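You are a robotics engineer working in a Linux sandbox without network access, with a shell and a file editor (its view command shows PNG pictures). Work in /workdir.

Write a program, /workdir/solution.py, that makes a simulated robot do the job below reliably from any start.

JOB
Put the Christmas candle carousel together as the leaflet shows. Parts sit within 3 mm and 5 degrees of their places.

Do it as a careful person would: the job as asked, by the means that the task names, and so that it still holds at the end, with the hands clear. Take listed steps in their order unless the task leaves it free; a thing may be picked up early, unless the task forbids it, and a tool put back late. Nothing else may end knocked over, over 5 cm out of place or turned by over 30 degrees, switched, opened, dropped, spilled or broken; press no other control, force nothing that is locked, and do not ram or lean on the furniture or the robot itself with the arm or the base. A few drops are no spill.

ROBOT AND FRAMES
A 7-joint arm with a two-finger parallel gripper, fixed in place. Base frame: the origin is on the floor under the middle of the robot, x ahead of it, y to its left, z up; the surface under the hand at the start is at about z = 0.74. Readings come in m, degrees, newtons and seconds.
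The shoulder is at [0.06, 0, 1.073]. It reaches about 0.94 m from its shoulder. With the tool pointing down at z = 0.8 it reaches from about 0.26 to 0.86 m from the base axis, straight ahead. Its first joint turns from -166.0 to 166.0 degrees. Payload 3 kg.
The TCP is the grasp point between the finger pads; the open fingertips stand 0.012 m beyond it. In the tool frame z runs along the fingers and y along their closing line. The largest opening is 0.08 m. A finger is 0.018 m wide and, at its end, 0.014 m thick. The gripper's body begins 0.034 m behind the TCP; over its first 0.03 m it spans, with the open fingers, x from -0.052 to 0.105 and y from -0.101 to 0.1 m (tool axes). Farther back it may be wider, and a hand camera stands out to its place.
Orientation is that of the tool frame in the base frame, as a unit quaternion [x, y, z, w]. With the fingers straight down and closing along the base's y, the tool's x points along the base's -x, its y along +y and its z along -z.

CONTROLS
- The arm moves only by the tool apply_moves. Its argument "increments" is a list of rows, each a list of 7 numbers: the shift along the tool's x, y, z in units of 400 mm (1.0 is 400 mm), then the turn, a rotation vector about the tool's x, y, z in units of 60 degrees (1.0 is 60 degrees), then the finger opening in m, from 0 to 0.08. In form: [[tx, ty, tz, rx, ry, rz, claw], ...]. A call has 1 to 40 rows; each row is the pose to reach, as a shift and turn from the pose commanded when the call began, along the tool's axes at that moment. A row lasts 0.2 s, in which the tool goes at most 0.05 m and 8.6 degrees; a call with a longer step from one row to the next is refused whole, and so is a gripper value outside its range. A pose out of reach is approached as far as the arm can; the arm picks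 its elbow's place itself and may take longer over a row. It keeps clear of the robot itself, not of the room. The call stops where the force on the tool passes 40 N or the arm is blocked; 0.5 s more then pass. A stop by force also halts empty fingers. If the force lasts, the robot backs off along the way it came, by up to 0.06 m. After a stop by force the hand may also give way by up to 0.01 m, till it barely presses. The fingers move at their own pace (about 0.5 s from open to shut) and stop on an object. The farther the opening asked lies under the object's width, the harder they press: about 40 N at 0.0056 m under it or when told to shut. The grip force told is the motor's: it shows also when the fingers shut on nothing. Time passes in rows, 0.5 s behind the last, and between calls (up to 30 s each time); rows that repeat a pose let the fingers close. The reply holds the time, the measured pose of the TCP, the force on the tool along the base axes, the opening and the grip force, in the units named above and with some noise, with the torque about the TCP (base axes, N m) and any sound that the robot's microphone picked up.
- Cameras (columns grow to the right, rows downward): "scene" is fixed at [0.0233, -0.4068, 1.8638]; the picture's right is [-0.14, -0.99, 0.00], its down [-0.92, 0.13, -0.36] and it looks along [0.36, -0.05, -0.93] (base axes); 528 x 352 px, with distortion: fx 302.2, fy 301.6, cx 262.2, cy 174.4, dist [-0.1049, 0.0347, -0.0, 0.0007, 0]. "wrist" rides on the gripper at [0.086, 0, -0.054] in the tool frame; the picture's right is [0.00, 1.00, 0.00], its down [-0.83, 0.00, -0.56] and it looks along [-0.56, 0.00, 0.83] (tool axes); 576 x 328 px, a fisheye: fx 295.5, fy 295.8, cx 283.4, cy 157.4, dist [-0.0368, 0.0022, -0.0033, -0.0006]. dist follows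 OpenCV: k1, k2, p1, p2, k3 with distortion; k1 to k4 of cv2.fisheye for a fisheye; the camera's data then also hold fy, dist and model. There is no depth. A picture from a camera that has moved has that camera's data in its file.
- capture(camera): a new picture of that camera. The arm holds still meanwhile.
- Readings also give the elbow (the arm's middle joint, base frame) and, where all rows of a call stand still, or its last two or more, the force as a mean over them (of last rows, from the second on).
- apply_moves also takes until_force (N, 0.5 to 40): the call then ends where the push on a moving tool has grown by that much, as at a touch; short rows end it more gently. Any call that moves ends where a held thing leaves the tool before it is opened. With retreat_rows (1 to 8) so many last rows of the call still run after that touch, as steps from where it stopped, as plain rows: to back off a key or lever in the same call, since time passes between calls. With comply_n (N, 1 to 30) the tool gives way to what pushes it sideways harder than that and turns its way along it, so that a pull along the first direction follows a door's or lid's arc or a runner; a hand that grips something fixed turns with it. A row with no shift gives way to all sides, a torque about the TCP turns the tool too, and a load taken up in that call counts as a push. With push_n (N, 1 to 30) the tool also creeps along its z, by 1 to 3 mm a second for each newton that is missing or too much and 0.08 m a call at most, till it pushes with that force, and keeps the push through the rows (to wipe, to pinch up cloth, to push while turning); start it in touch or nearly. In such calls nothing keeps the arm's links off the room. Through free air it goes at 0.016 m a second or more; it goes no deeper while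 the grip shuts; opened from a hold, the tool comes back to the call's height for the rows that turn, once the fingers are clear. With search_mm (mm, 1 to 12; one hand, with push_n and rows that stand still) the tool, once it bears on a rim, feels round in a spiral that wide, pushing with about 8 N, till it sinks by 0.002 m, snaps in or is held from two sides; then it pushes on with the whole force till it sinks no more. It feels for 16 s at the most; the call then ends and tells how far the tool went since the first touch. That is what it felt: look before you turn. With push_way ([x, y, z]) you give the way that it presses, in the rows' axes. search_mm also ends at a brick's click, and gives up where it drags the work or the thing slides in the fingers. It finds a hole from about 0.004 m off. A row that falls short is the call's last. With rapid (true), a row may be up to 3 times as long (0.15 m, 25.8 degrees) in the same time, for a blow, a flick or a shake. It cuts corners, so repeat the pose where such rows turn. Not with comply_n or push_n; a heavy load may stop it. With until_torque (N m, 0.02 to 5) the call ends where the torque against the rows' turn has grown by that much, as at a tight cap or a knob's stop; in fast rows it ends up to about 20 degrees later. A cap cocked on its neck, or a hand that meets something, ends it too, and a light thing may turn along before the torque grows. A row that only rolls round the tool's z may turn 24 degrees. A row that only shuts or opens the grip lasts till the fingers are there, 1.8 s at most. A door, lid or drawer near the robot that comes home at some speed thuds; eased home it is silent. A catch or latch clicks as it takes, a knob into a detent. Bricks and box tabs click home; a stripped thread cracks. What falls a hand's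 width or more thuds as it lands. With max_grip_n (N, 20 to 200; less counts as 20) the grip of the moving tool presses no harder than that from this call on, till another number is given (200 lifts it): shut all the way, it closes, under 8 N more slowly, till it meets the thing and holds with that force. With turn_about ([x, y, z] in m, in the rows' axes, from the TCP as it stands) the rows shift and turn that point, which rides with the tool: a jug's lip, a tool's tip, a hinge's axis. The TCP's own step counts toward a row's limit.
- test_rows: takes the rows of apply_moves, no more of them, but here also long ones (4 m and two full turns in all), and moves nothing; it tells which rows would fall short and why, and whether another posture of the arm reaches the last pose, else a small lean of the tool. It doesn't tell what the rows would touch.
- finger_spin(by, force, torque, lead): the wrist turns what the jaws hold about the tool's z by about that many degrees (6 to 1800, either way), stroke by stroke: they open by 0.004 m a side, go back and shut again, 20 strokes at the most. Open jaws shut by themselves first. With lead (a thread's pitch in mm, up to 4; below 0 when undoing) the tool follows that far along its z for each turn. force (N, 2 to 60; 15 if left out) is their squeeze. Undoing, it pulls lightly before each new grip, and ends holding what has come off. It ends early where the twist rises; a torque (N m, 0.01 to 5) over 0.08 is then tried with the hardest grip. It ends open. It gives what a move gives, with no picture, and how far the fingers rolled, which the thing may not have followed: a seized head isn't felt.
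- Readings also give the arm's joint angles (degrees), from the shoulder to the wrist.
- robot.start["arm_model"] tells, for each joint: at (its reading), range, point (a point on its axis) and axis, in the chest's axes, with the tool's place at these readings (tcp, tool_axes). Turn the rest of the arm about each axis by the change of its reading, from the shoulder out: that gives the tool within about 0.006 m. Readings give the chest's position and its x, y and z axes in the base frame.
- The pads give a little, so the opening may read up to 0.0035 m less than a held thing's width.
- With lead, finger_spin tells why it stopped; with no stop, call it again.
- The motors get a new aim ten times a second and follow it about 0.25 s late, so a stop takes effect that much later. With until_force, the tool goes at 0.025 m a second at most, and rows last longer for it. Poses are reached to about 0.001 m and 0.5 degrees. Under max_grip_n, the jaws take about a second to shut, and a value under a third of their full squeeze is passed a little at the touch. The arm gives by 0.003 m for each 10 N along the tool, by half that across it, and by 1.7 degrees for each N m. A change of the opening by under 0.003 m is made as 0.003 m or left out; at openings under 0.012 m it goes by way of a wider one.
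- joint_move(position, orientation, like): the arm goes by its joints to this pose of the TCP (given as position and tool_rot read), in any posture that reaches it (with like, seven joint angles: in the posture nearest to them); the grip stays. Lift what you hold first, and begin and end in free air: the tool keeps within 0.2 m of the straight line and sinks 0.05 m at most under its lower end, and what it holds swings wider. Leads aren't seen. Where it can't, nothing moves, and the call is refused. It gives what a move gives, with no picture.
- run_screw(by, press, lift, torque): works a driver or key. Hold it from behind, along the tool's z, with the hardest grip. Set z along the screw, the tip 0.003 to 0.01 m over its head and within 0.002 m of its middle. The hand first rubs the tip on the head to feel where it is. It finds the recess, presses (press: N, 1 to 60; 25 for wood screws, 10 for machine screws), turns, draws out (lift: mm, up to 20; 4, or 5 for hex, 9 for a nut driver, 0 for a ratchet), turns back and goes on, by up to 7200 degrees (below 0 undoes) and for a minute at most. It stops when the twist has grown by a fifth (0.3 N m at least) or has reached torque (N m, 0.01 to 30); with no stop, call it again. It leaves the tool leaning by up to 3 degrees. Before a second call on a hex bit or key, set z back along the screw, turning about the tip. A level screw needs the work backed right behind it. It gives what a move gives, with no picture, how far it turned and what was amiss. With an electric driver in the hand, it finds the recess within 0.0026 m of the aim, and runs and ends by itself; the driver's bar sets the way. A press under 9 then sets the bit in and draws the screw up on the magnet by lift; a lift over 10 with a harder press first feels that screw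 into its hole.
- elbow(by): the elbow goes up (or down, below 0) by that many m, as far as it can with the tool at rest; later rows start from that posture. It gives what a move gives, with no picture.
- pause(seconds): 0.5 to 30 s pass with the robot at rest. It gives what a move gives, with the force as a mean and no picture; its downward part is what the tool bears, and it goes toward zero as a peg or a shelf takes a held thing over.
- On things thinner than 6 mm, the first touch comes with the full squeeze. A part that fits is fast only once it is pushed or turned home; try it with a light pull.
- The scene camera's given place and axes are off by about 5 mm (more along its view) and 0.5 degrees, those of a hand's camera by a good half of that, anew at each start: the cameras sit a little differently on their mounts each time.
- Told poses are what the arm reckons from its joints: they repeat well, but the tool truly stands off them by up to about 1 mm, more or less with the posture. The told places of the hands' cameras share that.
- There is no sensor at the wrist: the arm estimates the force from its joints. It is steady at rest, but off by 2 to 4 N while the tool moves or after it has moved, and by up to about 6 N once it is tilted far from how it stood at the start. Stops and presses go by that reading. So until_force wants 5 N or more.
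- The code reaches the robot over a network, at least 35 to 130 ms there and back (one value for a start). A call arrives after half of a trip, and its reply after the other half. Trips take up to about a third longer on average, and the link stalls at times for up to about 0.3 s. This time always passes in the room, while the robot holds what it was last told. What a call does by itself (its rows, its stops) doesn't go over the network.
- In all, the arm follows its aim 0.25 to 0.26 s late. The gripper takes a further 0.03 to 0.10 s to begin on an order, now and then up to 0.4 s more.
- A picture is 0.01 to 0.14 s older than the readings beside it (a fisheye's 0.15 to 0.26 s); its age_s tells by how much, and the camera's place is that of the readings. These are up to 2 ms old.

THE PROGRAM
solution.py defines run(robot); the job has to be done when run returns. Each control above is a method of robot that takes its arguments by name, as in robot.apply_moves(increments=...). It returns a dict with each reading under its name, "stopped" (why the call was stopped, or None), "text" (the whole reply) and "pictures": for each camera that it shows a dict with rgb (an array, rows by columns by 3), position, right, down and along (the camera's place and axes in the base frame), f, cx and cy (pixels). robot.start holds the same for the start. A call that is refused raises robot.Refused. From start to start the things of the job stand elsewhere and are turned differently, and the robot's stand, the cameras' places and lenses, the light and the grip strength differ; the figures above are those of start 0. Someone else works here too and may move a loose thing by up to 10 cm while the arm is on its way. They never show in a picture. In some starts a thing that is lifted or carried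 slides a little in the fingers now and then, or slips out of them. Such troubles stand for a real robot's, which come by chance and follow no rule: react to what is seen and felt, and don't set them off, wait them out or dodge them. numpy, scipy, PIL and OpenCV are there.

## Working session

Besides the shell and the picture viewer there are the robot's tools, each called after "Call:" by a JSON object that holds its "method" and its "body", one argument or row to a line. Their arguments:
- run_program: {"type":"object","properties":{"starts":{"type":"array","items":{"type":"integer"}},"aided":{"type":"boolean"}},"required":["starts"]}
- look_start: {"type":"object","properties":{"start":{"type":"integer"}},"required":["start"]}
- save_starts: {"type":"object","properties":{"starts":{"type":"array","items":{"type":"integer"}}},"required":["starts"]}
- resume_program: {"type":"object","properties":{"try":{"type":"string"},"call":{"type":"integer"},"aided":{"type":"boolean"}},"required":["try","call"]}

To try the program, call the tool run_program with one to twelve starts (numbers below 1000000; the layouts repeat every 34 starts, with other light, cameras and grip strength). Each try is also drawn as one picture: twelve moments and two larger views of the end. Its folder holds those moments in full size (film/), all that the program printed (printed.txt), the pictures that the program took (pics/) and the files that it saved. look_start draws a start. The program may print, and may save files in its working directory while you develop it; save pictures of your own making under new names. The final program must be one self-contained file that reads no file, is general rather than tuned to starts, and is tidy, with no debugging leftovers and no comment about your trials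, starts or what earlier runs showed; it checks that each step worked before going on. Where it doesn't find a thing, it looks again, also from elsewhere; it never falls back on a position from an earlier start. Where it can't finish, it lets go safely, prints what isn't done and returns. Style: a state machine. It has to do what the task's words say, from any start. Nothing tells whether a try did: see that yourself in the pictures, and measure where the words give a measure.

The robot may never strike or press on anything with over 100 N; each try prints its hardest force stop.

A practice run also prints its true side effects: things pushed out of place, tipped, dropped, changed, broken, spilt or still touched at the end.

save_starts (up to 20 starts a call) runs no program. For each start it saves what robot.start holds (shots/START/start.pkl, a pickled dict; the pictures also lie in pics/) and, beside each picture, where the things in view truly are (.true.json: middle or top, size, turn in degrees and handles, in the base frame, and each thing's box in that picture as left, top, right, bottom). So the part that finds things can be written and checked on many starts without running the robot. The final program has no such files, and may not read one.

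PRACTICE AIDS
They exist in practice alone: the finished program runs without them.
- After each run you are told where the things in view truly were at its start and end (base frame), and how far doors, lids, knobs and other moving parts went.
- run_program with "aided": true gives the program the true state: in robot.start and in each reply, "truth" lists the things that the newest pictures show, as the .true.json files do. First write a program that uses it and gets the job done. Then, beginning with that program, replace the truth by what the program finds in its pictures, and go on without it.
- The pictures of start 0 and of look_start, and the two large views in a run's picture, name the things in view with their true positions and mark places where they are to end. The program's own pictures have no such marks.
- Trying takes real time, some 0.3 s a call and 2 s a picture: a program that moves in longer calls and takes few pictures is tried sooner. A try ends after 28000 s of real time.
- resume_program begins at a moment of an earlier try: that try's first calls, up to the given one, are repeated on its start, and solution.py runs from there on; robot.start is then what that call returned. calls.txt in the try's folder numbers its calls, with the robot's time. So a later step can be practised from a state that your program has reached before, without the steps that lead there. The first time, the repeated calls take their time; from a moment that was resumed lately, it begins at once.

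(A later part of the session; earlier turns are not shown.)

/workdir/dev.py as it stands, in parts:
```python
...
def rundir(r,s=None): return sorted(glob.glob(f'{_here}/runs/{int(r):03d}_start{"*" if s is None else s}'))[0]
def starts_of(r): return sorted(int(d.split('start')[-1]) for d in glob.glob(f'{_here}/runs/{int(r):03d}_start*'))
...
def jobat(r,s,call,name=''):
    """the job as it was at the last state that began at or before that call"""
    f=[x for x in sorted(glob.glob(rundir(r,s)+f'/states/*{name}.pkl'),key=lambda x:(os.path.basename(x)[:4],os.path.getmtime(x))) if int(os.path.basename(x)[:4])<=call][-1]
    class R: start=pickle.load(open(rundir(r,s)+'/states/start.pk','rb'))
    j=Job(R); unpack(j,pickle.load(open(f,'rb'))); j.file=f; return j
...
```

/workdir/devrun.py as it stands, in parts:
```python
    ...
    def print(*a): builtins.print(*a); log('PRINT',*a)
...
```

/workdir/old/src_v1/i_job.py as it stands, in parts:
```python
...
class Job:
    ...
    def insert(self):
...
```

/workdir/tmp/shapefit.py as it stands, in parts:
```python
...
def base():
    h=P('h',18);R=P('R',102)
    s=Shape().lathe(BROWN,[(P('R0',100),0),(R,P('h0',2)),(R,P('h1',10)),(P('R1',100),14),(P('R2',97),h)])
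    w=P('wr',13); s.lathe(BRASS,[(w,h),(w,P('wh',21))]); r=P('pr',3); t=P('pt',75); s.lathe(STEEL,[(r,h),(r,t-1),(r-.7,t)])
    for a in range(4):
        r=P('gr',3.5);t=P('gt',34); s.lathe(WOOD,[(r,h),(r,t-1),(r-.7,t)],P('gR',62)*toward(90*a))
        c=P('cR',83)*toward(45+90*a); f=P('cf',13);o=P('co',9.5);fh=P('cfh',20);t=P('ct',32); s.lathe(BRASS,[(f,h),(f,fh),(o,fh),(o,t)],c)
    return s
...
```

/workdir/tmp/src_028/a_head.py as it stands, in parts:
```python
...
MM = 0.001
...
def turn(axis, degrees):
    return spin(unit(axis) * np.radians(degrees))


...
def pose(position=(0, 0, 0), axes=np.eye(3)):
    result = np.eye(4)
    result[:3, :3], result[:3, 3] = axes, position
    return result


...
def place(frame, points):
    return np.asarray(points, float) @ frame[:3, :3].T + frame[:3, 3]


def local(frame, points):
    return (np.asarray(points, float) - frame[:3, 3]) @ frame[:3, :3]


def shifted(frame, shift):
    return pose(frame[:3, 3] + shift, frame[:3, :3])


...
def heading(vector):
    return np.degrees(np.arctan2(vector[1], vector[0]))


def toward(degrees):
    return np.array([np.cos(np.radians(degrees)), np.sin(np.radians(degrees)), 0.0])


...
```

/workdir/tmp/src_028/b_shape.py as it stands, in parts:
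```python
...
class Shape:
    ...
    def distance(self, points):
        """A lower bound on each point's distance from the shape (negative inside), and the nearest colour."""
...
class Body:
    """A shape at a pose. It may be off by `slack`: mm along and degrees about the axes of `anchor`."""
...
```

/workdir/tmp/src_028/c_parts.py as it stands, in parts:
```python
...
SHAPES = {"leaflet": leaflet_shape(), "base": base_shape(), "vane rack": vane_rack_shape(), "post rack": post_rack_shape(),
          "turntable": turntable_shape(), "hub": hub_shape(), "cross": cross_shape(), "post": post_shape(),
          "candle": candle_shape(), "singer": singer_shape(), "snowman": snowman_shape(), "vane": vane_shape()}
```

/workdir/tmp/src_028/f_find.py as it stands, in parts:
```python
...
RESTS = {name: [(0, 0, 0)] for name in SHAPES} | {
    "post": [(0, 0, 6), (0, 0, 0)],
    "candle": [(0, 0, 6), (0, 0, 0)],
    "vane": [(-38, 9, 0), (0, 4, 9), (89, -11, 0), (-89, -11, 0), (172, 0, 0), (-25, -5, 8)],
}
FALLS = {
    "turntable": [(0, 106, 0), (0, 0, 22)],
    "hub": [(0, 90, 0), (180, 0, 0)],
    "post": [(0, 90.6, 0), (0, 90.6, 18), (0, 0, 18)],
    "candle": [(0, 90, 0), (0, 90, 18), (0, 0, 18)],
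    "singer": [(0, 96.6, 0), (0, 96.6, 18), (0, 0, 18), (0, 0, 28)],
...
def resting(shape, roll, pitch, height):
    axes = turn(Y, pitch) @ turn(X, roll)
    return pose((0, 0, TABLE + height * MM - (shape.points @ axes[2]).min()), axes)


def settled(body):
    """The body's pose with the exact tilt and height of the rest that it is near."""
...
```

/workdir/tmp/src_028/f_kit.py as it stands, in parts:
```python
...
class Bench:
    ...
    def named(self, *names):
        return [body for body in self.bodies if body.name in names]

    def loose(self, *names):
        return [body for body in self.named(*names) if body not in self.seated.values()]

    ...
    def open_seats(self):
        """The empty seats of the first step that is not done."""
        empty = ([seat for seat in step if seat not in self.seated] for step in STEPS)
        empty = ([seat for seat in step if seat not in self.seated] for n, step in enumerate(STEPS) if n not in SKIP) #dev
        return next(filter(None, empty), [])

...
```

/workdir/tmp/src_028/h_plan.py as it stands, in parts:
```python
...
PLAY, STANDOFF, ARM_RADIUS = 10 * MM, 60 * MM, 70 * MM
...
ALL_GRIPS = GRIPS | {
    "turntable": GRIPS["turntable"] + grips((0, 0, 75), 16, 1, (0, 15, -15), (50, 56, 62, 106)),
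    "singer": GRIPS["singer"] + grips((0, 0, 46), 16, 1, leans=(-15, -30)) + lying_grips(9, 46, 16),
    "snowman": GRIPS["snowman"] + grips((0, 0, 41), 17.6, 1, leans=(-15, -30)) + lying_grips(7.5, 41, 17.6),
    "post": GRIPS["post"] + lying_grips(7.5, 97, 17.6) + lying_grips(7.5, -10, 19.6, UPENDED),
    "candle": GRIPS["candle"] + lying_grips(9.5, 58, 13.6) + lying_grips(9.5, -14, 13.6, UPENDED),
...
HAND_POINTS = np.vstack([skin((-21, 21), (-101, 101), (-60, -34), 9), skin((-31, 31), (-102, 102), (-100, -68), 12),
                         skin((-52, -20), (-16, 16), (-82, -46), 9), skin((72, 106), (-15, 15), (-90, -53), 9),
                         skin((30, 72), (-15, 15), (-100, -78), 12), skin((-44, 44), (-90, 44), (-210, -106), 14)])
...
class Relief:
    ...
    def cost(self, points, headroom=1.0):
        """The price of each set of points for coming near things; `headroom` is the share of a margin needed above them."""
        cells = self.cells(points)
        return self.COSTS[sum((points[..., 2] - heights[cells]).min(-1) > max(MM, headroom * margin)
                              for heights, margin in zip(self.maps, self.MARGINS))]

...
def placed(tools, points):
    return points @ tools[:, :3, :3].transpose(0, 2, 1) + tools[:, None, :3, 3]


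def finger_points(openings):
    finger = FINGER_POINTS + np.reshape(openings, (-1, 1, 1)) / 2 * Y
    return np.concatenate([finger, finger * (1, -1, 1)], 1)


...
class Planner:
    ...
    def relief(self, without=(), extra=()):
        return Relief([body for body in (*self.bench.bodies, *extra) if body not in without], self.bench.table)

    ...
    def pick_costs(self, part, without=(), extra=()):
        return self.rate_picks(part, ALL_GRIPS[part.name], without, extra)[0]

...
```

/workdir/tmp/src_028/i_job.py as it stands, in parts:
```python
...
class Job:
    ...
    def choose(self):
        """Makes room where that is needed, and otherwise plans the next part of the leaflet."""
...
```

```bash
cd /workdir && cat src/f_kit.py
```

```text
# ---------------------------------------------------------------- the leaflet's steps and the state of the work

@dataclass(eq=False)
class Seat:
    """A part's place: its frame on the carrier, how deep the part goes on, and the angle between the turns it may have."""

    names: tuple
    carrier: str
    frame: np.ndarray
    depth: float
    period: int


STEPS = [[Seat(names, carrier, frame, depth * MM, period) for frame in frames] for names, carrier, frames, depth, period in (
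    (("turntable",), "base", ring(0, 1, 0, 22), 52.2, 15),
    (("singer", "snowman"), "turntable", ring(30, 3, 0, 6), 9.4, 15),
    (("post",), "base", ring(62, 4, 0, 18), 15.6, 15),
    (("cross",), "base", ring(0, 1, 0, 123.2), 13.8, 90),
    (("candle",), "base", ring(83, 4, 45, 18), 14.8, 15),
    (("hub",), "turntable", ring(0, 1, 30, 134.7), 14.3, 15),
    (("vane",), "hub", ring(17.5, 6, 0, 23), 16.1, 360),
)]
CUPS, ROTOR = STEPS[4], {"turntable": STEPS[1], "hub": STEPS[6]}


@functools.cache
def carousel_shape(name):
    """The room that the carousel takes once the parts of this name are on."""
    shape, frames = Shape(5), {"base": np.eye(4)}
    for seat, *_ in STEPS:
        frames[seat.names[0]] = frames[seat.carrier] @ seat.frame
        points = place(frames[seat.names[0]], SHAPES[seat.names[0]].points) / MM
        radius = np.linalg.norm(points[:, :2], axis=1).max()
        shape.lathe(WOOD, [(radius, 0), (radius, points[:, 2].max())])
        if name in seat.names:
            break
    return shape.done()


def turning(point, degrees):
    return turned_about(np.eye(4), point, turn(Z, degrees))


class Bench:
    """What is known of the table: its corners, the things on it, and which of them sit in their seats."""

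    def __init__(self, table):
        self.table, self.bodies, self.seated, self.in_hand = table, [], {}, None

    def named(self, *names):
        return [body for body in self.bodies if body.name in names]

    def loose(self, *names):
        return [body for body in self.named(*names) if body not in self.seated.values()]

    def missing(self):
        counts = {name: count - len(self.named(name)) - (name == self.in_hand) for name, count in COUNTS.items()}
        return {name: count for name, count in counts.items() if count > 0}

    def carrier(self, seat):
        return self.named(seat.carrier)[0]

    def open_seats(self):
        """The empty seats of the first step that is not done."""
        empty = ([seat for seat in step if seat not in self.seated] for step in STEPS)
        empty = ([seat for seat in step if seat not in self.seated] for n, step in enumerate(STEPS) if n not in SKIP) #dev
        return next(filter(None, empty), [])

    def stack(self, body):
        """The body and all that sits on it."""
        return [body] + [rider for seat, part in self.seated.items() if seat.carrier == body.name for rider in self.stack(part)]

    def move(self, body, motion):
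        for rider in self.stack(body):
            rider.pose = motion @ rider.pose

    def follow(self, views, body, motions):
        self.move(body, best_move(views_of(body, views, 2) or views[-1:], self.stack(body), self.bodies, motions))

    def unseat(self, body):
        riders = self.stack(body)
        self.seated = {seat: part for seat, part in self.seated.items() if part not in riders}

    def sits(self, body, seat, leeway=1.0):
        offset = inverse(self.carrier(seat).pose @ seat.frame) @ body.pose
        askew = abs(wrap(heading(offset[:3, 0]), seat.period)) if seat.period >= 90 else 0
        return np.linalg.norm(offset[:3, 3]) < 3 * MM * leeway and max(askew, angle(offset[:3, 2], Z)) < 5 * leeway

    def refit(self, views, body, expected, slack, least):
        """Fits a body near a pose and moves what sits on it along; tells whether it is there."""
        known = body.pose
        self.move(body, expected @ inverse(known))
        body.expect(expected, slack)
        quality = refit(views, body, self.bodies, min(0.62, 1.8 * least))
        fitted, body.pose = body.pose, expected
        self.move(body, (fitted if quality > least else known) @ inverse(expected))
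        log("locate", body.name, (place(fitted, body.shape.centre) - place(known, body.shape.centre)) / MM, np.degrees(spin_of(fitted @ inverse(known))), quality)
        return quality > least

    def locate(self, views, body):
        """Fits a body that should be near its known pose; tells whether it is there."""
        if body in self.seated.values():
            return self.locate_rotor(views, body)
        slack = (3, 3, 0.05 if body.name == "candle" else 1, 0.05, 0.05, 4 if body.name in PERIODS else 0.01)
        if body.pose[2, 2] < 0.996 or body.name == "vane":
            slack = (3, 3, 1.5, 4, 3, 3)
        found = self.refit(views, body, settled(body), slack, FOUND if self.stack(body) == [body] else LADEN)
        if body.name == "vane":
            choose_side(views, body, self.bodies)
        if body.name == "candle" and body.pose[2, 2] < 0.9:
            choose_end(views, body, self.bodies)
        return found

    def locate_rotor(self, views, body):
        """Finds how far the turntable or the hub has turned. The turntable lies in the shade, so the base tells where it is."""
        base, period = self.named("base")[0], PERIODS[body.name] if self.stack(body) == [body] else 360
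        if body.name == "turntable" and not self.locate(views, base):
            return False
        slack, least = ((1.5, 1.5, 0.7, 0.2, 0.2), LADEN) if body.name == "hub" else ((0.1, 0.1, 0.1, 0.03, 0.03), SHADED)
        centred = base.pose @ pose(local(base.pose, body.position) * Z, turn(Z, heading(base.pose[:3, :3].T @ body.pose[:3, 0])))
        self.move(body, centred @ inverse(body.pose))
        turns = sorted(range(-period // 2, period // 2, 6), key=abs)
        self.follow(views, body, [turning(body.position, degrees) for degrees in turns])
        guesses, best, most = [centred, body.pose][:1 + (apart(centred, body.pose)[1] > 1)], centred, 0.0
        for expected, play in itertools.product(guesses, (4, 0.7)):
            if self.refit(views, body, expected, (*slack, play), least):
                met = sum(evidence(views, rider, self.bodies)[0] for rider in self.stack(body))
                if met > 1.05 * most:
                    best, most = body.pose, met
        self.move(body, best @ inverse(body.pose))
        log("ROTOR", body.name, apart(centred, best)[1]) if apart(centred, best)[1] > 3 else 0
        return most > 0

    def confirm(self, views, seat):
        """Tells whether a part plainly sits in its seat; if it plainly does not, it counts as loose from now on."""
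        body = self.seated[seat]
        home = body.pose
        body.expect(home, (0.5, 0.5, 0.5, 0.3, 0.3, 1))
        usual = refit(views, body, self.bodies, tries=1)
        body.expect(home, (1, 1, 4, 3, 3, 3), home)
        quality = refit(views, body, self.bodies, 0.6)
        leeway = max(1, min(np.linalg.norm(view.eye - body.centre) for view in views) / 0.15)
        astray = quality > max(0.6, usual + 0.2) and not self.sits(body, seat, leeway)
        log("confirm", body.name, (inverse(home) @ body.pose)[:3, 3] / MM, np.degrees(spin_of(inverse(home) @ body.pose)), usual, quality, astray)
        if not astray:
            body.pose = home
        if astray or usual < 0.3 and is_gone(views, body, self.bodies):
            log("UNSEAT", body.name)
            self.unseat(body)
        return seat in self.seated and max(usual, quality) > 0.55

    def seek_in_seats(self, views):
        """Looks for missing parts in the seats that count as empty."""
        for seat in itertools.chain(*STEPS):
            for name in seat.names:
                if name in self.missing() and seat not in self.seated and self.named(seat.carrier):
                    slack = (1, 1, 3, 2, 2, 15 if name in ROTOR else 2)
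                    body = Body(name, SHAPES[name], self.carrier(seat).pose @ seat.frame, slack)
                    if refit(views, body, self.bodies, 0.6) > 0.6:
                        log("INSEAT", name, body.centre)
                        self.bodies.append(body)

    def seek(self, views):
        """Looks for all that is missing: as it was laid out, then also on the table's very rim, then as it may have fallen."""
        for rim, kinds in ((0.015, [RESTS]), (-0.01, [RESTS, FALLS])):
            search = Search(views, self.bodies, self.table, rim) if self.missing() else None
            for rests in kinds:
                for name, count in self.missing().items():
                    if name in rests:
                        self.bodies += search.find(name, count, rests[name])

    def review(self, views):
        """Follows what has moved, and seeks what is no longer where it was."""
        for base in self.named("base"):
            if views_of(base, views) and not self.locate(views, base):
                for reach in (0.125, 0.025):
                    self.follow(views, base, [pose((*shift, 0)) for shift in pixel_grid((-5, -5), (6, 6), 1) * reach / 5])
                self.follow(views, base, [turning(base.position, degrees) for degrees in range(-45, 45, 5)])
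                self.locate(views, base)
        for body in self.named(*ROTOR):
            if body in self.seated.values() and views_of(body, views):
                self.locate(views, body)
        done = sum(all(seat in self.seated for seat in step) for step in STEPS[:-1])
        for seat in itertools.chain(*STEPS[max(0, done - 1):]):
            if seat in self.seated and views_of(self.seated[seat], views):
                self.confirm(views, seat)
        for body in self.loose(*set(SHAPES) - {"base"}):
            met, expected = evidence(views, body, self.bodies)
            if met < FOUND * (expected - 30) and not self.locate(views, body) and is_gone(views, body, self.bodies):
                log("GONE", body.name, body.centre)
                self.bodies.remove(body)
        log("missing", self.missing()) if self.missing() else 0
        self.seek_in_seats(views)
        self.seek(views)
        for seat in itertools.chain(*STEPS):
            for body in self.loose(*seat.names):
                if seat not in self.seated and self.named(seat.carrier) and self.sits(body, seat):
                    self.seated[seat] = body
```

```bash
cd /workdir && cat src/f_find.py && cat src/c_parts.py && cat dev.py && cat tmp/x1.py
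```

```text
# ---------------------------------------------------------------- finding things

LEVEL, TUMBLED = (5, 5, 0.6, 0.1, 0.1, 8), (4, 4, 4, 10, 10, 8)
# The least agreement for a thing to count as seen: in plain view, with parts on it, in the shade of others.
FOUND, LADEN, SHADED = 0.45, 0.33, 0.22
COUNTS = {name: 1 for name in SHAPES} | {"post": 4, "candle": 4, "singer": 2, "vane": 6}
PERIODS = {"leaflet": 360, "base": 90, "vane rack": 360, "post rack": 360, "turntable": 120, "hub": 60, "cross": 90, "vane": 360}

# Roll and pitch in degrees, and mm above the table, of the ways in which things are laid out, and in which they lie after a fall.
RESTS = {name: [(0, 0, 0)] for name in SHAPES} | {
    "post": [(0, 0, 6), (0, 0, 0)],
    "candle": [(0, 0, 6), (0, 0, 0)],
    "vane": [(-38, 9, 0), (0, 4, 9), (89, -11, 0), (-89, -11, 0), (172, 0, 0), (-25, -5, 8)],
}
FALLS = {
    "turntable": [(0, 106, 0), (0, 0, 22)],
    "hub": [(0, 90, 0), (180, 0, 0)],
    "post": [(0, 90.6, 0), (0, 90.6, 18), (0, 0, 18)],
    "candle": [(0, 90, 0), (0, 90, 18), (0, 0, 18)],
    "singer": [(0, 96.6, 0), (0, 96.6, 18), (0, 0, 18), (0, 0, 28)],
    "snowman": [(0, 96.8, 0), (0, 96.8, 18), (0, 0, 18), (0, 0, 28)],
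}


def resting(shape, roll, pitch, height):
    axes = turn(Y, pitch) @ turn(X, roll)
    return pose((0, 0, TABLE + height * MM - (shape.points @ axes[2]).min()), axes)


def settled(body):
    """The body's pose with the exact tilt and height of the rest that it is near."""
    frame = body.pose
    if body.name not in PERIODS and abs(frame[2, 2]) < 0.9:
        frame = frame @ pose(axes=turn(Z, heading(-frame[2, :2])))
    for rest in RESTS[body.name] + FALLS.get(body.name, []):
        exact = resting(body.shape, *rest)
        if angle(frame[2, :3], exact[2, :3]) < 5:
            frame = turned_about(frame, body.centre, swing(frame[:3, :3] @ exact[2, :3], Z))
            rise = place(exact, body.shape.centre)[2] - body.centre[2]
            if abs(rise) < 2.8 * MM:
                return shifted(frame, rise * Z)
    return frame


def choose_side(views, vane, others):
    """A vane's sides look alike. Lying flat it stands on its tab if there is room; on its edge it shows the tab."""
    sides = sorted((vane.pose, vane.pose @ BLADE @ UPENDED @ inverse(BLADE)), key=lambda frame: -frame[2, 2])
    if sides[0][2, 2] > 0.5:
        vane.pose = sides[0] if place(sides[0], vane.shape.points)[:, 2].min() > TABLE - 7 * MM else sides[1]
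    else:
        rest = [other for other in others if other is not vane]
        vane.pose = max(sides, key=lambda frame: agreement(views, Body(vane.name, vane.shape, frame), rest))


def choose_end(views, candle, others):
    """A lying candle's ends look alike from afar; turns it end for end where that fits better."""
    rest = [other for other in others if other is not candle]
    turned = Body(candle.name, candle.shape, candle.pose @ shifted(UPENDED, 2 * candle.shape.centre), candle.slack)
    if refit(views, turned, rest, tries=3) > agreement(views, candle, rest) + 0.03:
        candle.pose = turned.pose


def spread_out(points, count):
    """Indices of some points that lie far apart, beginning with the first."""
    chosen, gaps = [0], np.full(len(points), np.inf)
    while len(chosen) < min(count, len(points)):
        gaps = np.minimum(gaps, np.linalg.norm(points - points[chosen[-1]], axis=1))
        chosen.append(gaps.argmax())
    return chosen


@functools.cache
def probes(shape):
    """Points inside a shape with their colours, and points just outside it."""
    if shape is SHAPES["leaflet"]:
        rim = [(0, 0), (0, -1), (0, 1)] + [(0, y) for y in np.linspace(-0.9, 0.9, 12)]
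        rim += itertools.product(np.linspace(0.02, 0.1, 6), (-1, 1))
        inner, outer = (np.array([(up + gap) * turn(Y, -60)[:, 0] + y * (0.211 - gap) * Y for up, y in rim])
                        for gap in (0.008, -0.012))
        return inner, np.full(len(rim), WHITE), outer
    margin = 4 * MM + shape.radius / 40
    points = np.random.default_rng(0).uniform(shape.low - 2 * margin, shape.high + 2 * margin, (60000, 3))
    gaps, colours = shape.distance(points)
    inner = np.flatnonzero((gaps < -0.15 * margin) & (colours < HOLE))
    inner = inner[shape.cast(100 * Z, unit(points[inner] - 100 * Z))[1] != HOLE]
    inner = inner[np.argsort(np.linalg.norm(points[inner] - points[inner].mean(0), axis=1) + 5 * gaps[inner])]
    chosen = list(inner[spread_out(points[inner], 36)])
    for colour in set(colours[inner]) - {colours[inner[0]]}:
        rare = inner[colours[inner] == colour]
        chosen += list(rare[spread_out(points[rare], 6)])
    outer = points[(gaps > margin) & (gaps < 1.4 * margin)]
    return points[chosen], colours[chosen], outer[spread_out(outer, 36)]


def table_top(views):
    """Corners of the part of the table cloth that the views show."""
    spots = np.insert(pixel_grid((-1.5, -1.5), (1.495, 1.495), 0.01), 2, TABLE, 1)
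    green = np.any([view.labels[view.cells(view.project(spots))] == GREEN for view in views], 0)
    green = cv2.morphologyEx(green.reshape(300, 300).astype(np.uint8), cv2.MORPH_OPEN, np.ones((5, 5), np.uint8))
    _, patches = cv2.connectedComponents(cv2.dilate(green, np.ones((15, 15), np.uint8)))
    largest = np.bincount(patches.ravel(), green.ravel()).argmax()
    return cv2.boxPoints(cv2.minAreaRect(spots[((patches == largest) & (green > 0)).ravel(), :2].astype(np.float32)))


def inset(corners, points):
    """How far points lie within a rectangle, seen from above."""
    inward = unit(np.roll(corners, -1, 0) - corners)
    return (np.asarray(points)[..., :2] @ inward.T - np.sum(corners * inward, 1)).min(-1)


class Search:
    """Finds things in a set of views by the colours that the things already known leave unexplained."""

    def __init__(self, views, known, table, rim):
        self.views, self.known, self.table = views, [], table
        self.labels = [view.labels.copy() for view in views]
        self.random = np.random.default_rng(0)
        for view, labels in zip(views, self.labels):
            pixels = pixel_grid((0, 0), view.size, 1)
            beyond = view.cells(pixels[inset(table, view.on_level(pixels, TABLE)) < rim])
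            labels[beyond] = np.where(labels[beyond] == GREEN, GREEN, HAND)
        for body in known:
            self.explain(body)

    def explain(self, body):
        self.known.append(body)
        for view, labels in zip(self.views, self.labels):
            pixels, colours = view.cover(body, most=1e9)
            cells = view.cells(pixels)
            labels[cells] = HAND if body.name == "leaflet" else np.where(labels[cells] == colours, OTHER, labels[cells])

    def _seen(self, poses, points):
        world = points @ poses[:, :3, :3].transpose(0, 2, 1) + poses[:, None, :3, 3]
        return np.array([labels[view.cells(view.project(world))] for view, labels in zip(self.views, self.labels)])

    def _free(self, points):
        free = np.ones(len(points), bool)
        for body in self.known:
            free &= body.shape.distance(local(body.pose, points))[0] > 0
        return free

    def _inside(self, poses, points, colours):
        seen = self._seen(poses, points)
        votes = np.where((seen == colours) & (seen != OTHER), 1, np.where(seen == GREEN, -1.0, 0.2 * (seen != HAND)))
        return (votes.sum(0) / np.maximum((seen != HAND).sum(0), 1)).mean(1)

    def _score(self, shape, poses):
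        points, colours, outer = probes(shape)
        seen = self._seen(poses, outer)
        clear = np.where(seen == GREEN, 1, 0.7 * ((seen != colours[0]) & (seen != HAND))).max(0).mean(1)
        return self._inside(poses, points, colours) + 0.7 * clear

    def _guesses(self, shape, rest, period):
        """Poses of one rest, at all places and turns, whose inner points show the right colours."""
        points, colours, _ = probes(shape)
        span = np.linalg.norm(((shape.points - points[0]) @ rest[:3, :3].T)[:, :2], axis=1).max()
        step = 2.5 * MM + span / 35
        first = place(rest, points[0])
        spots = np.insert(pixel_grid(self.table.min(0), self.table.max(0), step), 2, first[2], 1)
        spots = spots[inset(self.table, spots) > 0]
        seen = self._seen(np.eye(4)[None], spots)[:, 0]
        spots = spots[((seen == colours[0]).sum(0) > 0) & ((seen == GREEN).sum(0) < 0.26 * (seen != HAND).sum(0))]
        spots = spots[self._free(spots)]
        if rest[2, 2] > 0.999:
            # A thing stands raised where another lies beneath it, and only there.
            spots = spots[self._free(spots * (1, 1, 0) + (TABLE + 3 * MM) * Z) == (rest[2, 3] < TABLE + MM)]
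        count, found = 1 + int(np.radians(period) * span / (1.4 * step)), []
        for yaw in np.arange(count) * period / count:
            poses = np.tile(turned_about(rest, first, turn(Z, yaw)), (len(spots), 1, 1))
            poses[:, :3, 3] += spots - first
            for used, least in ((slice(1, 3), -0.1), (slice(3, 7), 0.1), (slice(0, 16), 0.36)):
                poses = poses[self._inside(poses, points[used], colours[used]) > least]
            found.append(poses)
        return np.concatenate(found)

    def _sharpen(self, body):
        """Climbs to the best colour score near the body's pose, then fits its edges. Gives the agreement."""
        for scale in (1, 0.8, 0.6, 0.4):
            twists = self.random.normal(size=(150, 6)) * body.slack * SLACK_UNITS * scale
            twists[:, 3:] *= min(1, 0.06 / body.shape.radius)
            moves = np.tile(np.eye(4), (len(twists), 1, 1))
            moves[:, :3, 3], moves[:, :3, :3] = twists[:, :3], spin(twists[:, 3:])
            scores = self._score(body.shape, body.nudged(body.pose, moves))
            body.pose = body.nudged(body.pose, twist(twists[np.argsort(-scores)[:8]].mean(0)))
        fit(self.views, [body], self.known, (5, 3, 2))
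        if body.name == "vane":
            choose_side(self.views, body, self.known)
            fit(self.views, [body], self.known, (3, 2))
        return agreement(self.views, body, self.known)

    def find(self, name, count, rests):
        """Up to `count` things of one kind that are not known yet."""
        shape = SHAPES[name]
        guesses = [self._guesses(shape, resting(shape, *rest), 360 if any(rest[:2]) else PERIODS.get(name, 0)) for rest in rests]
        poses, ways = np.concatenate(guesses), np.repeat(range(len(rests)), [len(guess) for guess in guesses])
        centres = poses[:, :3, :3] @ shape.centre + poses[:, :3, 3]
        scores = np.concatenate([self._score(shape, part) for part in np.array_split(poses, 1 + len(poses) // 2000)])
        found, misses = [], 0
        while len(found) < count and misses < 4 and scores.max(initial=0) > 0.8:
            gaps, top = np.linalg.norm(centres - centres[scores.argmax()], axis=1), scores.max()
            rivals = np.flatnonzero((gaps < 0.02) & (scores > top - 0.3))
            rivals = rivals[np.argsort(-scores[rivals])]
            quality, best = FOUND, None
            for index in rivals[np.sort(np.unique(ways[rivals], return_index=True)[1])]:
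                body = Body(name, shape, poses[index], TUMBLED if any(rests[ways[index]][:2]) else LEVEL)
                result = self._sharpen(body)
                if body.slack is LEVEL and name in FALLS:
                    # What a part stands on tells its height better than views from above do.
                    body.pose = shifted(body.pose, (poses[index] - body.pose)[2, 3] * Z)
                if result > quality:
                    quality, best = result, body
                if quality > 0.8:
                    break
            scores[gaps < 0.012] = 0
            if best is None:
                log('   miss', name, body.centre, top)
                misses += 1
            else:
                found.append(best)
                self.explain(best)
                stale = (gaps < 2 * shape.radius) & (scores > 0.8)
                scores[stale] = self._score(shape, poses[stale])
        return found


# ---------------------------------------------------------------- the kit and the hand

def ring(radius, count, first=0.0, height=0.0):
    """Frames spread round a circle, each with its x axis pointing outward; sizes in mm."""
    return [pose((radius * toward(a) + height * Z) * MM, turn(Z, a)) for a in first + np.arange(count) * 360 / count]


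def base_shape():
    shape = Shape().lathe(BROWN, [(95.4, 0), (101.7, 3.9), (101.7, 12.2), (100.7, 14), (97.8, 18)])
    shape.lathe(BRASS, [(11.9, 18), (11.9, 22)]).lathe(STEEL, [(3, 22), (3, 74.2)])
    for a in range(0, 360, 90):
        shape.lathe(WOOD, [(3.9, 18), (3.9, 32.6), (3.2, 33.6)], 62 * toward(a))
        shape.lathe(BRASS, [(13.8, 18), (13.8, 20.2), (10.45, 20.2), (10.45, 32.8)], 83 * toward(a + 45))
        shape.lathe(HOLE, [(7.4, 32.8), (7.4, 32.85)], 83 * toward(a + 45))
    return shape.done()


def turntable_shape():
    shape = Shape().lathe(WOOD, [(44.6, 0), (44.6, 6), (8, 6), (8, 133.7), (3.85, 133.7), (3.85, 148), (3, 149)])
    for a in range(0, 360, 120):
        shape.lathe(BROWN, [(2.8, 6), (2.8, 15.4)], 30 * toward(a))
    return shape.done()


def snowman_shape():
    shape = Shape().lathe(WHITE, [(12, 0), (12, 18), (5.9, 26), (8.7, 35), (5.2, 42)])
    return shape.lathe(BLACK, [(9, 42), (9, 44), (5.8, 44), (5.8, 53)]).done()


def singer_shape():
    shape = Shape().lathe(BLUE, [(12, 0), (12, 12), (7, 34), (3.3, 36)]).lathe(OTHER, [(3.3, 36), (6.6, 42), (6.4, 46)])
    return shape.lathe(BLUE, [(8, 46), (8, 48), (1, 59)]).done()


def post_shape():
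    return Shape().lathe(WOOD, [(9.8, 0), (9.8, 19), (6.6, 23), (8.8, 31), (7, 42), (7, 86), (8.6, 94), (5.5, 100),
                                (8.9, 101.2), (8.9, 105.2), (3.9, 105.2), (3.9, 118), (3.1, 119)]).done()


def candle_shape():
    return Shape().lathe(RED, [(5.7, 0), (6.9, 1.5), (6.9, 65.6), (2.7, 72)]).done()


def cross_shape():
    shape = Shape().lathe(BROWN, [(20, 0), (20, 9.9)]).lathe(HOLE, [(9.3, 9.9), (9.3, 9.95)])
    shape.box(BROWN, (-62, 62), (-6.5, 6.5), (0, 9.9)).box(BROWN, (-6.5, 6.5), (-62, 62), (0, 9.9))
    for a in range(0, 360, 90):
        shape.lathe(BROWN, [(12, 0), (12, 9.9)], 62 * toward(a)).lathe(HOLE, [(4.45, 9.9), (4.45, 9.95)], 62 * toward(a))
    return shape.done()


def hub_shape():
    shape = Shape().lathe(RED, [(26, 0), (26.9, 1), (26.9, 22), (26, 23)]).lathe(HOLE, [(4.1, 23), (4.1, 23.05)])
    for frame in ring(17.5, 6):
        shape.box(HOLE, (-5.1, 5.1), (-2.6, 2.6), (23, 23.05), frame)
    return shape.done()


BLADE = pose((0, 0, 6.6 * MM), turn(X, 25))


def vane_shape():
    shape = Shape().box(WOOD, (-4.8, 4.8), (-2.35, 2.35), (-16.1, 13.4)).box(WOOD, (4.8, 11.8), (-2.35, 2.35), (0, 13.4))
    block = [(-5, 0.2), (5, 0.2), (5.8, 1), (5.8, 12.6), (5, 13.4), (-5, 13.4), (-5.8, 12.6), (-5.8, 1)]
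    shape.prism(WOOD, block, 11.8, 35.1, pose(axes=np.array([Y, Z, X]).T))
    shape.box(TOP, (-4.6, 11.8), (-2.35, 2.35), (13.4, 13.45)).box(TOP, (11.8, 34.9), (-5, 5), (13.4, 13.45))
    half = [(35.1, 8.2), (82.3, 21.1), (87.1, 20.4), (97.9, 13.1), (99.8, 9)]
    return shape.prism(WOOD, [(x, -y) for x, y in half] + half[::-1], -1.15, 1.15, BLADE).done()


def vane_rack_shape():
    shape = Shape(2.5).box(BROWN, (-19.7, 29.8), (-159.7, 159.7), (0, 22.8)).box(BROWN, (-19, 39.9), (-159.7, 159.7), (0, 7.5))
    for y in np.arange(-135, 136, 54):
        shape.box(HOLE, (-5.4, 5.4), (y - 2.9, y + 2.9), (22.8, 22.85))
    return shape.done()


def post_rack_shape():
    return Shape(2.5).box(BROWN, (-99.5, 99.5), (-77, 22), (0, 6)).box(BROWN, (-99.5, 99.5), (-77, -33), (0, 18)).done()


def leaflet_shape():
    return Shape(6).prism(WHITE, [(0, 0), (300, 0), (150, 260)], -211, 211, pose(axes=turn(X, 90))).done()


def fingers_shape(opening, margin):
    """What the wrist camera sees of the hand."""
    shape = Shape(20).box(HAND, (-22, 19 + margin), (-105, 105), (-80, -34 + margin))
    inner, outer = opening / MM / 2 - margin, opening / MM / 2 + margin
    pad = [(inner, 10 + margin), (inner, -10 - margin), (outer + 15, -10 - margin), (outer + 14, 10 + margin)]
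    stem = [(inner + 7, 0), (inner + 7, -10), (inner + 17, -34), (outer + 29, -34), (outer + 26, -24), (outer + 15, 0)]
    for side, outline in itertools.product((1, -1), (pad, stem)):
        shape.prism(HAND, outline, -9.5 - margin, 9.5 + margin, pose(axes=np.array([side * Y, Z, side * X]).T))
    return shape.done()


SHAPES = {"leaflet": leaflet_shape(), "base": base_shape(), "vane rack": vane_rack_shape(), "post rack": post_rack_shape(),
          "turntable": turntable_shape(), "hub": hub_shape(), "cross": cross_shape(), "post": post_shape(),
          "candle": candle_shape(), "singer": singer_shape(), "snowman": snowman_shape(), "vane": vane_shape()}


"""dev helpers: load the source modules into one namespace"""
import glob,os,json,sys,pickle,re,time
_here=os.path.dirname(os.path.abspath(__file__))
for _f in sorted(glob.glob(_here+'/src/[a-y]_*.py')): exec(compile(open(_f).read(),_f,'exec'))
np.set_printoptions(precision=4,suppress=True,linewidth=170)
def loadpic(path):
    p=json.load(open(path[:-4]+'.json')); p['rgb']=cv2.imread(path)[:,:,::-1].copy(); return p
def shot(s): return pickle.load(open(f'{_here}/shots/{s}/start.pkl','rb'))
def draw(view,bodies,scale=3,crop=None,others=(),reach=3,size=None):
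    pts=[];
    for b in bodies:
        o=[x for x in list(bodies)+list(others) if x is not b]
        e=match_edges(view,b,o,reach); pts.append((view.project(place(b.pose,e.points)),e.found))
    allp=np.vstack([p for p,_ in pts]+[np.zeros((0,2))])
    if crop=='auto' and len(allp):
        lo=allp.min(0)-8; hi=allp.max(0)+8; c=(lo+hi)/2; r=(hi-lo).max()/2; lo=c-r; scale=size/(2*r); wh=(size,size)
    elif crop=='auto': lo=np.zeros(2); scale=size/view.size[0]; wh=(size,size)
    elif crop is None: lo=np.zeros(2); wh=tuple((view.size*scale).astype(int))
    else: lo=np.array(crop[:2],float); wh=(int((crop[2]-crop[0])*scale),int((crop[3]-crop[1])*scale))
    im=cv2.warpAffine(np.ascontiguousarray(view.rgb[:,:,::-1]).astype('u1'),np.array([[scale,0,-lo[0]*scale],[0,scale,-lo[1]*scale]]),wh,flags=cv2.INTER_CUBIC)
    for p,f in pts:
        for q,w in zip((p-lo)*scale,f):
            cv2.circle(im,tuple((q*16).astype(int)),16 if scale>1.6 else 4,(255,255,0) if w>0.3 else (255,0,255),-1,cv2.LINE_AA,4)
    return im
def sheet(ims,cols,path='/workdir/tmp/a.png'):
    h=max(i.shape[0] for i in ims); w=max(i.shape[1] for i in ims)
    ims=[np.pad(i,((0,h-i.shape[0]),(0,w-i.shape[1]),(0,0))) for i in ims]
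    while len(ims)%cols: ims.append(ims[0]*0)
    cv2.imwrite(path,np.vstack([np.hstack(ims[i:i+cols]) for i in range(0,len(ims),cols)]))
def rundir(r,s=None): return sorted(glob.glob(f'{_here}/runs/{int(r):03d}_start{"*" if s is None else s}'))[0]
def starts_of(r): return sorted(int(d.split('start')[-1]) for d in glob.glob(f'{_here}/runs/{int(r):03d}_start*'))
def readlog(r,s=None):
    out=[]; f=open(rundir(r,s)+'/log.pkl','rb')
    while True:
        try: out.append(pickle.load(f))
        except Exception: return out
NOMINAL = pose((0.0862,0,-0.0546), turn(Y,-34.22) @ turn(Z,90))
def runviews(r,s=None,mount=NOMINAL):
    d=rundir(r,s); files=sorted(glob.glob(d+'/pics/*_wrist.png'),key=lambda f:int(os.path.basename(f).split('_')[0])); out=[]; last=None
    for it in readlog(r,s):
        rep=it[2]
        if isinstance(rep,dict) and 'position' in rep: last=rep
        if isinstance(rep,dict) and rep.get('pictures',{}).get('wrist') is not None:
            p=dict(rep['pictures']['wrist']); p['rgb']=cv2.imread(files[len(out)])[:,:,::-1]
            T=pose(last['position'],Rotation.from_quat(last['tool_rot']).as_matrix())
            v=View(p,T@mount,T,last['width']); v.call=it[3] if len(it)>3 else 0; out.append(v)
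    return out
exec(open(_here+'/devtail.py').read())
def jobat(r,s,call,name=''):
    """the job as it was at the last state that began at or before that call"""
    f=[x for x in sorted(glob.glob(rundir(r,s)+f'/states/*{name}.pkl'),key=lambda x:(os.path.basename(x)[:4],os.path.getmtime(x))) if int(os.path.basename(x)[:4])<=call][-1]
    class R: start=pickle.load(open(rundir(r,s)+'/states/start.pk','rb'))
    j=Job(R); unpack(j,pickle.load(open(f,'rb'))); j.file=f; return j
@functools.cache
def _caps(r,s):
    files=sorted(glob.glob(rundir(r,s)+'/pics/*_wrist.png'),key=lambda f:int(os.path.basename(f).split('_')[0])); out={}
    for it in readlog(r,s):
        rep=it[2]
        if isinstance(rep,dict) and 'position' in rep: last=rep
        if isinstance(rep,dict) and rep.get('pictures',{}).get('wrist') is not None and len(out)<len(files): out[it[3]]=(files[len(out)],rep['pictures']['wrist'],last)
    return out
def viewat(r,s,call,j):
    f,p,last=_caps(r,s)[call]; T=toolof(last)
    v=View(dict(p,rgb=cv2.imread(f)[:,:,::-1]),T@j.mount,T,last['width'],1.5,j.bench.table); v.call=call
    if j.held is not None: v.hand.append(Body(j.plan.part.name,j.plan.part.shape,T@j.held))
    return v
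def toolof(r): return pose(r['position'],Rotation.from_quat(r['tool_rot']).as_matrix())
caps=_caps
import sys; sys.path.insert(0,'/workdir')
from dev import *
for a in sys.argv[2:]:
    s,c=map(int,a.split(':')); j=jobat(int(sys.argv[1]),s,c,'choose'); j.__dict__.pop('troubles',None); t=time.time()
    try:
        st=j.choose(); print(a,st.__name__,round(time.time()-t,1),'s')
        if st==j.approach:
            up,stops,down=j.planner.route((j.arm.aim,j.arm.joints),(stand_off(settled(j.plan.part)@j.plan.grip.before),j.plan.pick_joints),np.zeros((0,3)),TABLE+0.12); print(len(up),len(stops),len(down))
    except Trouble as e: print(a,e)
```

```bash
cd /workdir && cat > tmp/y1.py <<'E'
import sys; sys.path.insert(0,'/workdir')
from dev import *
r,s,c=map(int,sys.argv[1:4]); name=sys.argv[4]
j=jobat(r,s,c,'choose'); print(j.file)
b=j.bench; base=b.named('base')[0]
print('base',base.position,heading(base.pose[:3,0]))
for p in b.loose(name):
    print(p.name,p.centre,local(base.pose,p.position)/MM,local(base.pose,place(p.pose,np.array([0,0,0.046])))/MM,'axis',p.pose[:3,2], 'x',p.pose[:3,0])
    ch=ALL_GRIPS[name]; before,after,widths,prices=map(np.array,zip(*ch))
    rel=j.planner.relief([p]); tools=settled(p)@before
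    ok=tools[:,2,2]<-0.3
    f=rel.cost(placed(tools,finger_points(widths+PLAY)),0); h=rel.cost(placed(tools,HAND_POINTS),0.5)
    cs=j.planner.pick_costs(p)
    print(' min',cs.min(),'n',len(ch),'down',ok.sum(),'fingers ok',(ok&np.isfinite(f)).sum(),'hand ok',(ok&np.isfinite(h)).sum(),'both',(ok&np.isfinite(h+f)).sum())
    if not np.isfinite(cs.min()):
        for i in np.flatnonzero(ok)[:24]: print('  ',i,(before[i][:3,3]/MM).round(),tools[i][:3,2].round(2),f[i],h[i])
E
python3 tmp/y1.py 28 120 246 singer; python3 tmp/y1.py 28 113 942 vane; cat zoom.py; cat src/g_arm.py | sed -n 60,170p
```

```text
/workdir/runs/028_start120/states/0246_choose.pkl
base [0.5062 0.2805 0.7402] -4.235921536648733
singer [0.5419 0.3438 0.7678] [42.6626 38.8466 30.3994] [24.3878 80.825  25.9438] axis [-0.3288  0.9394 -0.0966] x [ 0.0284 -0.0924 -0.9953]
 min inf n 177 down 35 fingers ok 0 hand ok 13 both 0
   2 [ 0.  0. 46.] [ 0.29 -0.83 -0.48] inf 1.0
   3 [ 0.  0. 46.] [ 0.28 -0.79 -0.55] inf 0.25
   4 [ 0.  0. 46.] [ 0.26 -0.74 -0.62] inf 0.25
   7 [ 0.  0. 46.] [ 0.15 -0.88 -0.46] inf inf
   8 [ 0.  0. 46.] [ 0.12 -0.84 -0.53] inf 3.0
   9 [ 0.  0. 46.] [ 0.09 -0.8  -0.6 ] inf 0.25
   12 [ 0.  0. 46.] [ 0.02 -0.92 -0.4 ] inf inf
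   13 [ 0.  0. 46.] [-0.03 -0.88 -0.46] inf inf
   14 [ 0.  0. 46.] [-0.08 -0.85 -0.53] inf inf
   17 [ 0.  0. 46.] [-0.1  -0.95 -0.31] inf inf
   18 [ 0.  0. 46.] [-0.16 -0.92 -0.36] inf inf
   19 [ 0.  0. 46.] [-0.22 -0.88 -0.42] inf inf
   107 [ 0.  0. 46.] [ 0.67 -0.68 -0.31] inf inf
   108 [ 0.  0. 46.] [ 0.7  -0.62 -0.36] inf inf
   109 [ 0.  0. 46.] [ 0.72 -0.55 -0.42] inf inf
   112 [ 0.  0. 46.] [ 0.56 -0.73 -0.4 ] inf inf
   113 [ 0.  0. 46.] [ 0.58 -0.67 -0.46] inf inf
   114 [ 0.  0. 46.] [ 0.59 -0.61 -0.53] inf inf
   117 [ 0.  0. 46.] [ 0.43 -0.78 -0.46] inf inf
   118 [ 0.  0. 46.] [ 0.43 -0.73 -0.53] inf inf
   119 [ 0.  0. 46.] [ 0.43 -0.68 -0.6 ] inf inf
   141 [ 0.  0. 46.] [ 0.54 -0.78 -0.33] inf inf
   143 [ 0.  0. 46.] [ 0.42 -0.82 -0.38] inf inf
   145 [ 0.  0. 46.] [ 0.3  -0.87 -0.4 ] inf inf
/workdir/runs/028_start113/states/0942_choose.pkl
base [0.4894 0.3384 0.7395] 1.3630495119859327
vane [0.5951 0.5338 0.7544] [155.2997 208.2976  15.1249] [153.6769 213.4704 -30.5545] axis [-0.0374  0.112  -0.993 ] x [-0.9375 -0.348  -0.004 ]
 min inf n 186 down 19 fingers ok 0 hand ok 0 both 0
   138 [22.  7.  5.] [ 0.32 -0.87 -0.37] inf inf
   141 [22.  7.  5.] [ 0.07 -0.93 -0.36] inf inf
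   144 [22.  7.  5.] [ 0.55 -0.75 -0.36] inf inf
   147 [22.  7.  5.] [ 0.32 -0.87 -0.37] inf inf
   150 [22.  7.  5.] [ 0.55 -0.75 -0.36] inf inf
   153 [22.  7.  5.] [ 0.07 -0.93 -0.36] inf inf
   164 [  0.   0. -16.] [-0.05  0.13 -0.99] inf inf
   165 [  0.   0. -16.] [ 0.07 -0.19 -0.98] inf inf
   166 [  0.   0. -16.] [-0.16  0.44 -0.88] inf inf
   167 [  0.   0. -16.] [ 0.18 -0.5  -0.85] inf inf
   168 [  0.   0. -16.] [ 0.25 -0.69 -0.68] inf inf
   169 [  0.   0. -16.] [ 0.28 -0.76 -0.59] inf inf
   170 [  0.   0. -16.] [ 0.3  -0.81 -0.5 ] inf inf
   171 [  0.   0. -16.] [-0.05  0.13 -0.99] inf inf
   172 [  0.   0. -16.] [-0.16  0.44 -0.88] inf inf
   173 [  0.   0. -16.] [ 0.07 -0.19 -0.98] inf inf
   174 [  0.   0. -16.] [-0.26  0.7  -0.67] inf inf
   175 [  0.   0. -16.] [-0.31  0.84 -0.45] inf inf
   176 [  0.   0. -16.] [-0.33  0.88 -0.34] inf inf
"""zoom(run,start,point,call_from,call_to,n): crops round a point in the nearest views"""
from dev import *
def zoom(r,s,p,a,b,n=2,half=0.13,size=400):
    j=jobat(r,s,b); j.held=None; V=[viewat(r,s,c,j) for c in caps(r,s) if a<=c<=b]; p=np.array(p)
    V=sorted([v for v in V if v.shows(v.project(p),25) and v.labels[v.cells(v.project(p))]!=HAND],key=lambda v:np.linalg.norm(v.eye-p))[:n]; out=[]
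    for v in V:
        c=v.project(p); h=half*296/np.linalg.norm(v.eye-p); im=draw(v,[],size/(2*h),(*(c-h),*(c+h)))
        cv2.putText(im,f'{s}:{v.call}',(4,18),0,0.6,(0,255,255),2); out.append(im)
    return out
            wanted = error - np.einsum("njk,nj->nk", slopes, ease)
            square = slopes.transpose(0, 2, 1) @ slopes + 2e-4 * np.eye(6)
            step = ease + (slopes @ np.linalg.solve(square, wanted[:, :, None]))[:, :, 0]
            step *= np.minimum(1, 0.4 / (np.abs(step).max(1, keepdims=True) + 1e-9))
            moved = joints + np.degrees(step)
            joints = np.clip(moved, low, high)
            free = (moved > low) & (moved < high)
        return joints, np.where(np.linalg.norm(error, axis=1) < 0.5 * MM, self.strain(joints).sum(1), np.inf)

    def postures(self, goals):
        """The easiest posture for each goal, and its strain."""
        goals = np.array(goals)
        bearing, seeds = heading((goals[:, :3, 3] - self.shoulder).T), []
        roll = wrap(bearing - heading(goals[:, :3, 1].T) + 135) - 45
        for side, pitch in ((0, 25), (-1, 25), (1, 25), (-1, -25), (1, -25)):
            seed = np.tile([60.0 * side, pitch, -65 * side, 130, 1.4 * pitch * side, 50, 0], (len(goals), 1))
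            seed[:, 0] += bearing
            seed[:, 6] = np.clip(roll, self.low[6] + 15, self.high[6] - 15)
            seeds.append(seed)
        joints, strain = self.solve(np.tile(goals, (len(seeds), 1, 1)), np.vstack(seeds))
        best = strain.reshape(len(seeds), -1).argmin(0) * len(goals) + np.arange(len(goals))
        return joints[best], strain[best]


class Arm:
    """Moves the tool to poses in the base frame and keeps the newest readings."""

    def __init__(self, robot):
        self.robot = robot
        self.kinematics = Kinematics(robot.start)
        self.claw = 0.08
        self._read(robot.start)
        self.aim = self.tool

    def _read(self, reply):
        self.tool = pose(reply["position"], Rotation.from_quat(reply["tool_rot"]).as_matrix())
        self.joints = np.array(reply["joint angles"], float)
        self.force = np.array(reply.get("mean force", reply["contact_force"]), float) #dev
        self.opening = reply["width"]
        self.text = reply["text"] #dev
        self.short = "out of reach" in reply["text"]
        self.stopped = reply["stopped"]
        log("HEARD", [line for line in self.text.split("\n") if "sound" in line.lower() or "heard" in line.lower()]) if "sound" in self.text.lower() or "heard" in self.text.lower() else 0
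        if self.stopped or self.short:
            self.aim = self.tool

    def _rows(self, goals, **options):
        steps = [inverse(self.aim) @ goal for goal in goals]
        rows = [[*map(float, step[:3, 3] / 0.4), *map(float, np.degrees(spin_of(step)) / 60), float(self.claw)]
                for step in steps]
        reply = self.robot.apply_moves(increments=rows, **options)
        path, self.aim = [self.aim, *goals], goals[-1]
        self._read(reply)
        if "on the row's line" in reply["text"]:
            self.aim = min(map(self._nearest, path, goals), key=lambda frame: apart(frame, self.tool))

    def _nearest(self, start, end):
        way = (end - start)[:3, 3]
        return between(start, end, np.clip((self.tool - start)[:3, 3] @ way / (way @ way + 1e-12), 0, 1))

    def glide(self, *goals, step=0.042, degrees=7.5, rest=0, **options):
        """Goes through the goals in straight lines; tells whether it got to the last."""
        path = [self.aim]
        for goal in goals:
            start = path[-1]
            distance, bend = apart(start, goal)
            count = max(1, int(np.ceil(max(distance / step, bend / degrees))))
            path += [between(start, goal, (k + 1) / count) for k in range(count)]
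        path = path[1:] + path[-1:] * rest
        for first in range(0, len(path), 40):
            self._rows(path[first:first + 40], **options)
            if self.stopped or self.short:
                return False
        return True

    def move(self, *goals, **options):
        """Like glide, through what should be free air."""
        if goals and not self.glide(*goals, **options):
            raise Trouble(self.stopped or "the pose is out of reach")

    def jump(self, goal, joints):
        """Goes by the joints; a long or sagging way in stages."""
        heights = self.kinematics.forward(np.linspace(self.joints, joints, 9))[0][:, 2, 3]
        length = np.abs((joints - self.joints) / (50, 60, 60, 80, 120, 90, 200)).max()
        sag = heights[[0, -1]].min() - heights.min()
        stages = np.linspace(self.joints, joints, 2 + int(length + np.sqrt(sag / 0.012)))[1:]
        for tool, like in zip([*self.kinematics.forward(stages)[0][:-1], goal], stages):
            reply = self.robot.joint_move(position=tool[:3, 3].tolist(), like=like.tolist(),
                                          orientation=Rotation.from_matrix(tool[:3, :3]).as_quat().tolist())
            self.aim = tool
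            self._read(reply)
            if self.stopped:
                raise Trouble(self.stopped)

    def swing(self, stops):
        """Goes from one pose and posture to the next; gives up where the arm has picked another posture."""
        for (_, foreseen), stop in itertools.pairwise(stops):
            if np.abs(self.joints - foreseen).max() > 12:
                return False
            self.jump(*stop)
        return True

    def rest(self):
        self._read(self.robot.pause(seconds=0.5))

    def fingers(self, opening, rest=1, squeeze=FULL_SQUEEZE):
        """Under a limit on the squeeze, even a high one, the jaws shut slowly and do not strike."""
        self.claw = min(0.08, opening)
        self.glide(self.aim, rest=rest, max_grip_n=squeeze)
```

```bash
cd /workdir && cat > tmp/y2.py <<'E'
"""share of fallen poses that have a grip"""
import sys; sys.path.insert(0,'/workdir')
from dev import *
def stage(r,s,name,left):
    for f in sorted(glob.glob(rundir(r,s)+'/states/*choose.pkl')):
        j=jobat(r,s,int(os.path.basename(f)[:4]),'choose'); o=j.bench.open_seats()
        if o and name in o[0].names and len(o)==left: return j
rng=np.random.default_rng(1)
N=int(sys.argv[1])
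for name in sys.argv[2:]:
    j=stage(25,starts_of(25)[1],name,2); b=j.bench; base=b.named('base')[0]
    for where in ('on','by'):
        res=[]
        while len(res)<N:
            rests=[r for r in FALLS.get(name,RESTS[name]) if any(r[:2]) and r[2]==0]
            rest=rests[rng.integers(len(rests))]
            fr=pose(axes=turn(Z,rng.uniform(0,360)))@resting(SHAPES[name],rest[0],rest[1],18 if where=='on' else 0)
            rad=np.sqrt(rng.uniform(0.04**2,0.095**2)) if where=='on' else rng.uniform(0.105,0.15)
            spot=base.position+rad*toward(rng.uniform(0,360))
            p=Body(name,SHAPES[name],shifted(fr,(spot-place(fr,SHAPES[name].centre))*(1,1,0)))
            pts=place(p.pose,p.shape.points)
            if min(o.shape.distance(local(o.pose,pts))[0].min() for o in b.bodies if np.linalg.norm(o.centre-p.centre)<o.shape.radius+0.07)<-0.0012: continue
            b.bodies.append(p); res.append(j.planner.pick_costs(p).min()); b.bodies.remove(p)
        res=np.array(res); print(name,where,'finite',np.isfinite(res).mean(),'median',np.median(res).round(1),flush=True)
E
time python3 tmp/y2.py 40 singer snowman post candle vane 2>&1 | tail -12
```

```text
singer on finite 0.225 median inf
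singer by finite 0.225 median inf
snowman on finite 0.175 median inf
snowman by finite 0.4 median inf
post on finite 0.575 median 8.9
post by finite 0.6 median 7.4
candle on finite 0.275 median inf
candle by finite 0.45 median inf
vane on finite 0.1 median inf
vane by finite 0.3 median inf
real	0m38.675s
user	1m4.984s
sys	0m3.821s
```

```bash
cd /workdir && for r in 020 021 022 023 024 025; do for d in runs/${r}_start*; do n=$(grep -c -E "has left the fingers|slipping out|left the" $d/printed.txt); [ $n -gt 0 ] && echo "$d: $(grep -E 'left the|slipping out' $d/printed.txt | cut -c1-60 | tr '\n' ';')"; done; done; ls -d runs/02[0-5]_start* | wc -l; grep -n "def hand_axes" -A6 src/a_head.py; grep -n "UPENDED =" src/*.py
```

```text
runs/020_start25: pick: stopped in row 5: the held thing left the tool; the co;recover: the vane has left the fingers;
runs/023_start24: pick: stopped in row 6: the held thing left the tool; the co;recover: the post has left the fingers;
runs/023_start35: carry: stopped in row 6: the held thing left the tool; the c;recover: the vane has left the fingers;
runs/024_start40: carry: stopped in row 4: the held thing left the tool; the c;recover: the snowman has left the fingers;
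runs/024_start41: carry: stopped in row 4: the held thing left the tool; the c;recover: the hub has left the fingers;
runs/024_start50: align: the snowman is slipping out;pick: stopped in row 6: the held thing left the tool; the co;recover: the candle has left the fingers;
runs/025_start37: align: the post is slipping out;
runs/025_start39: pick: stopped in row 5: the held thing left the tool; the co;recover: the candle has left the fingers;carry: the held thing left the tool; the commanded pose is n;recover: the vane has left the fingers;
runs/025_start53: pick: the post has left the fingers;pick: stopped in row 6: the held thing left the tool; the co;recover: the candle has left the fingers;
runs/025_start54: carry: the held thing left the tool; the commanded pose is n;recover: the vane has left the fingers;carry: the held thing left the tool; the commanded pose is n;recover: the vane has left the fingers;carry: the held thing left the tool; the commanded pose is n;recover: the vane has left the fingers;
runs/025_start96: align: the snowman is slipping out;
50
src/a_head.py:43:UPENDED = pose(axes=turn(X, 180))
```

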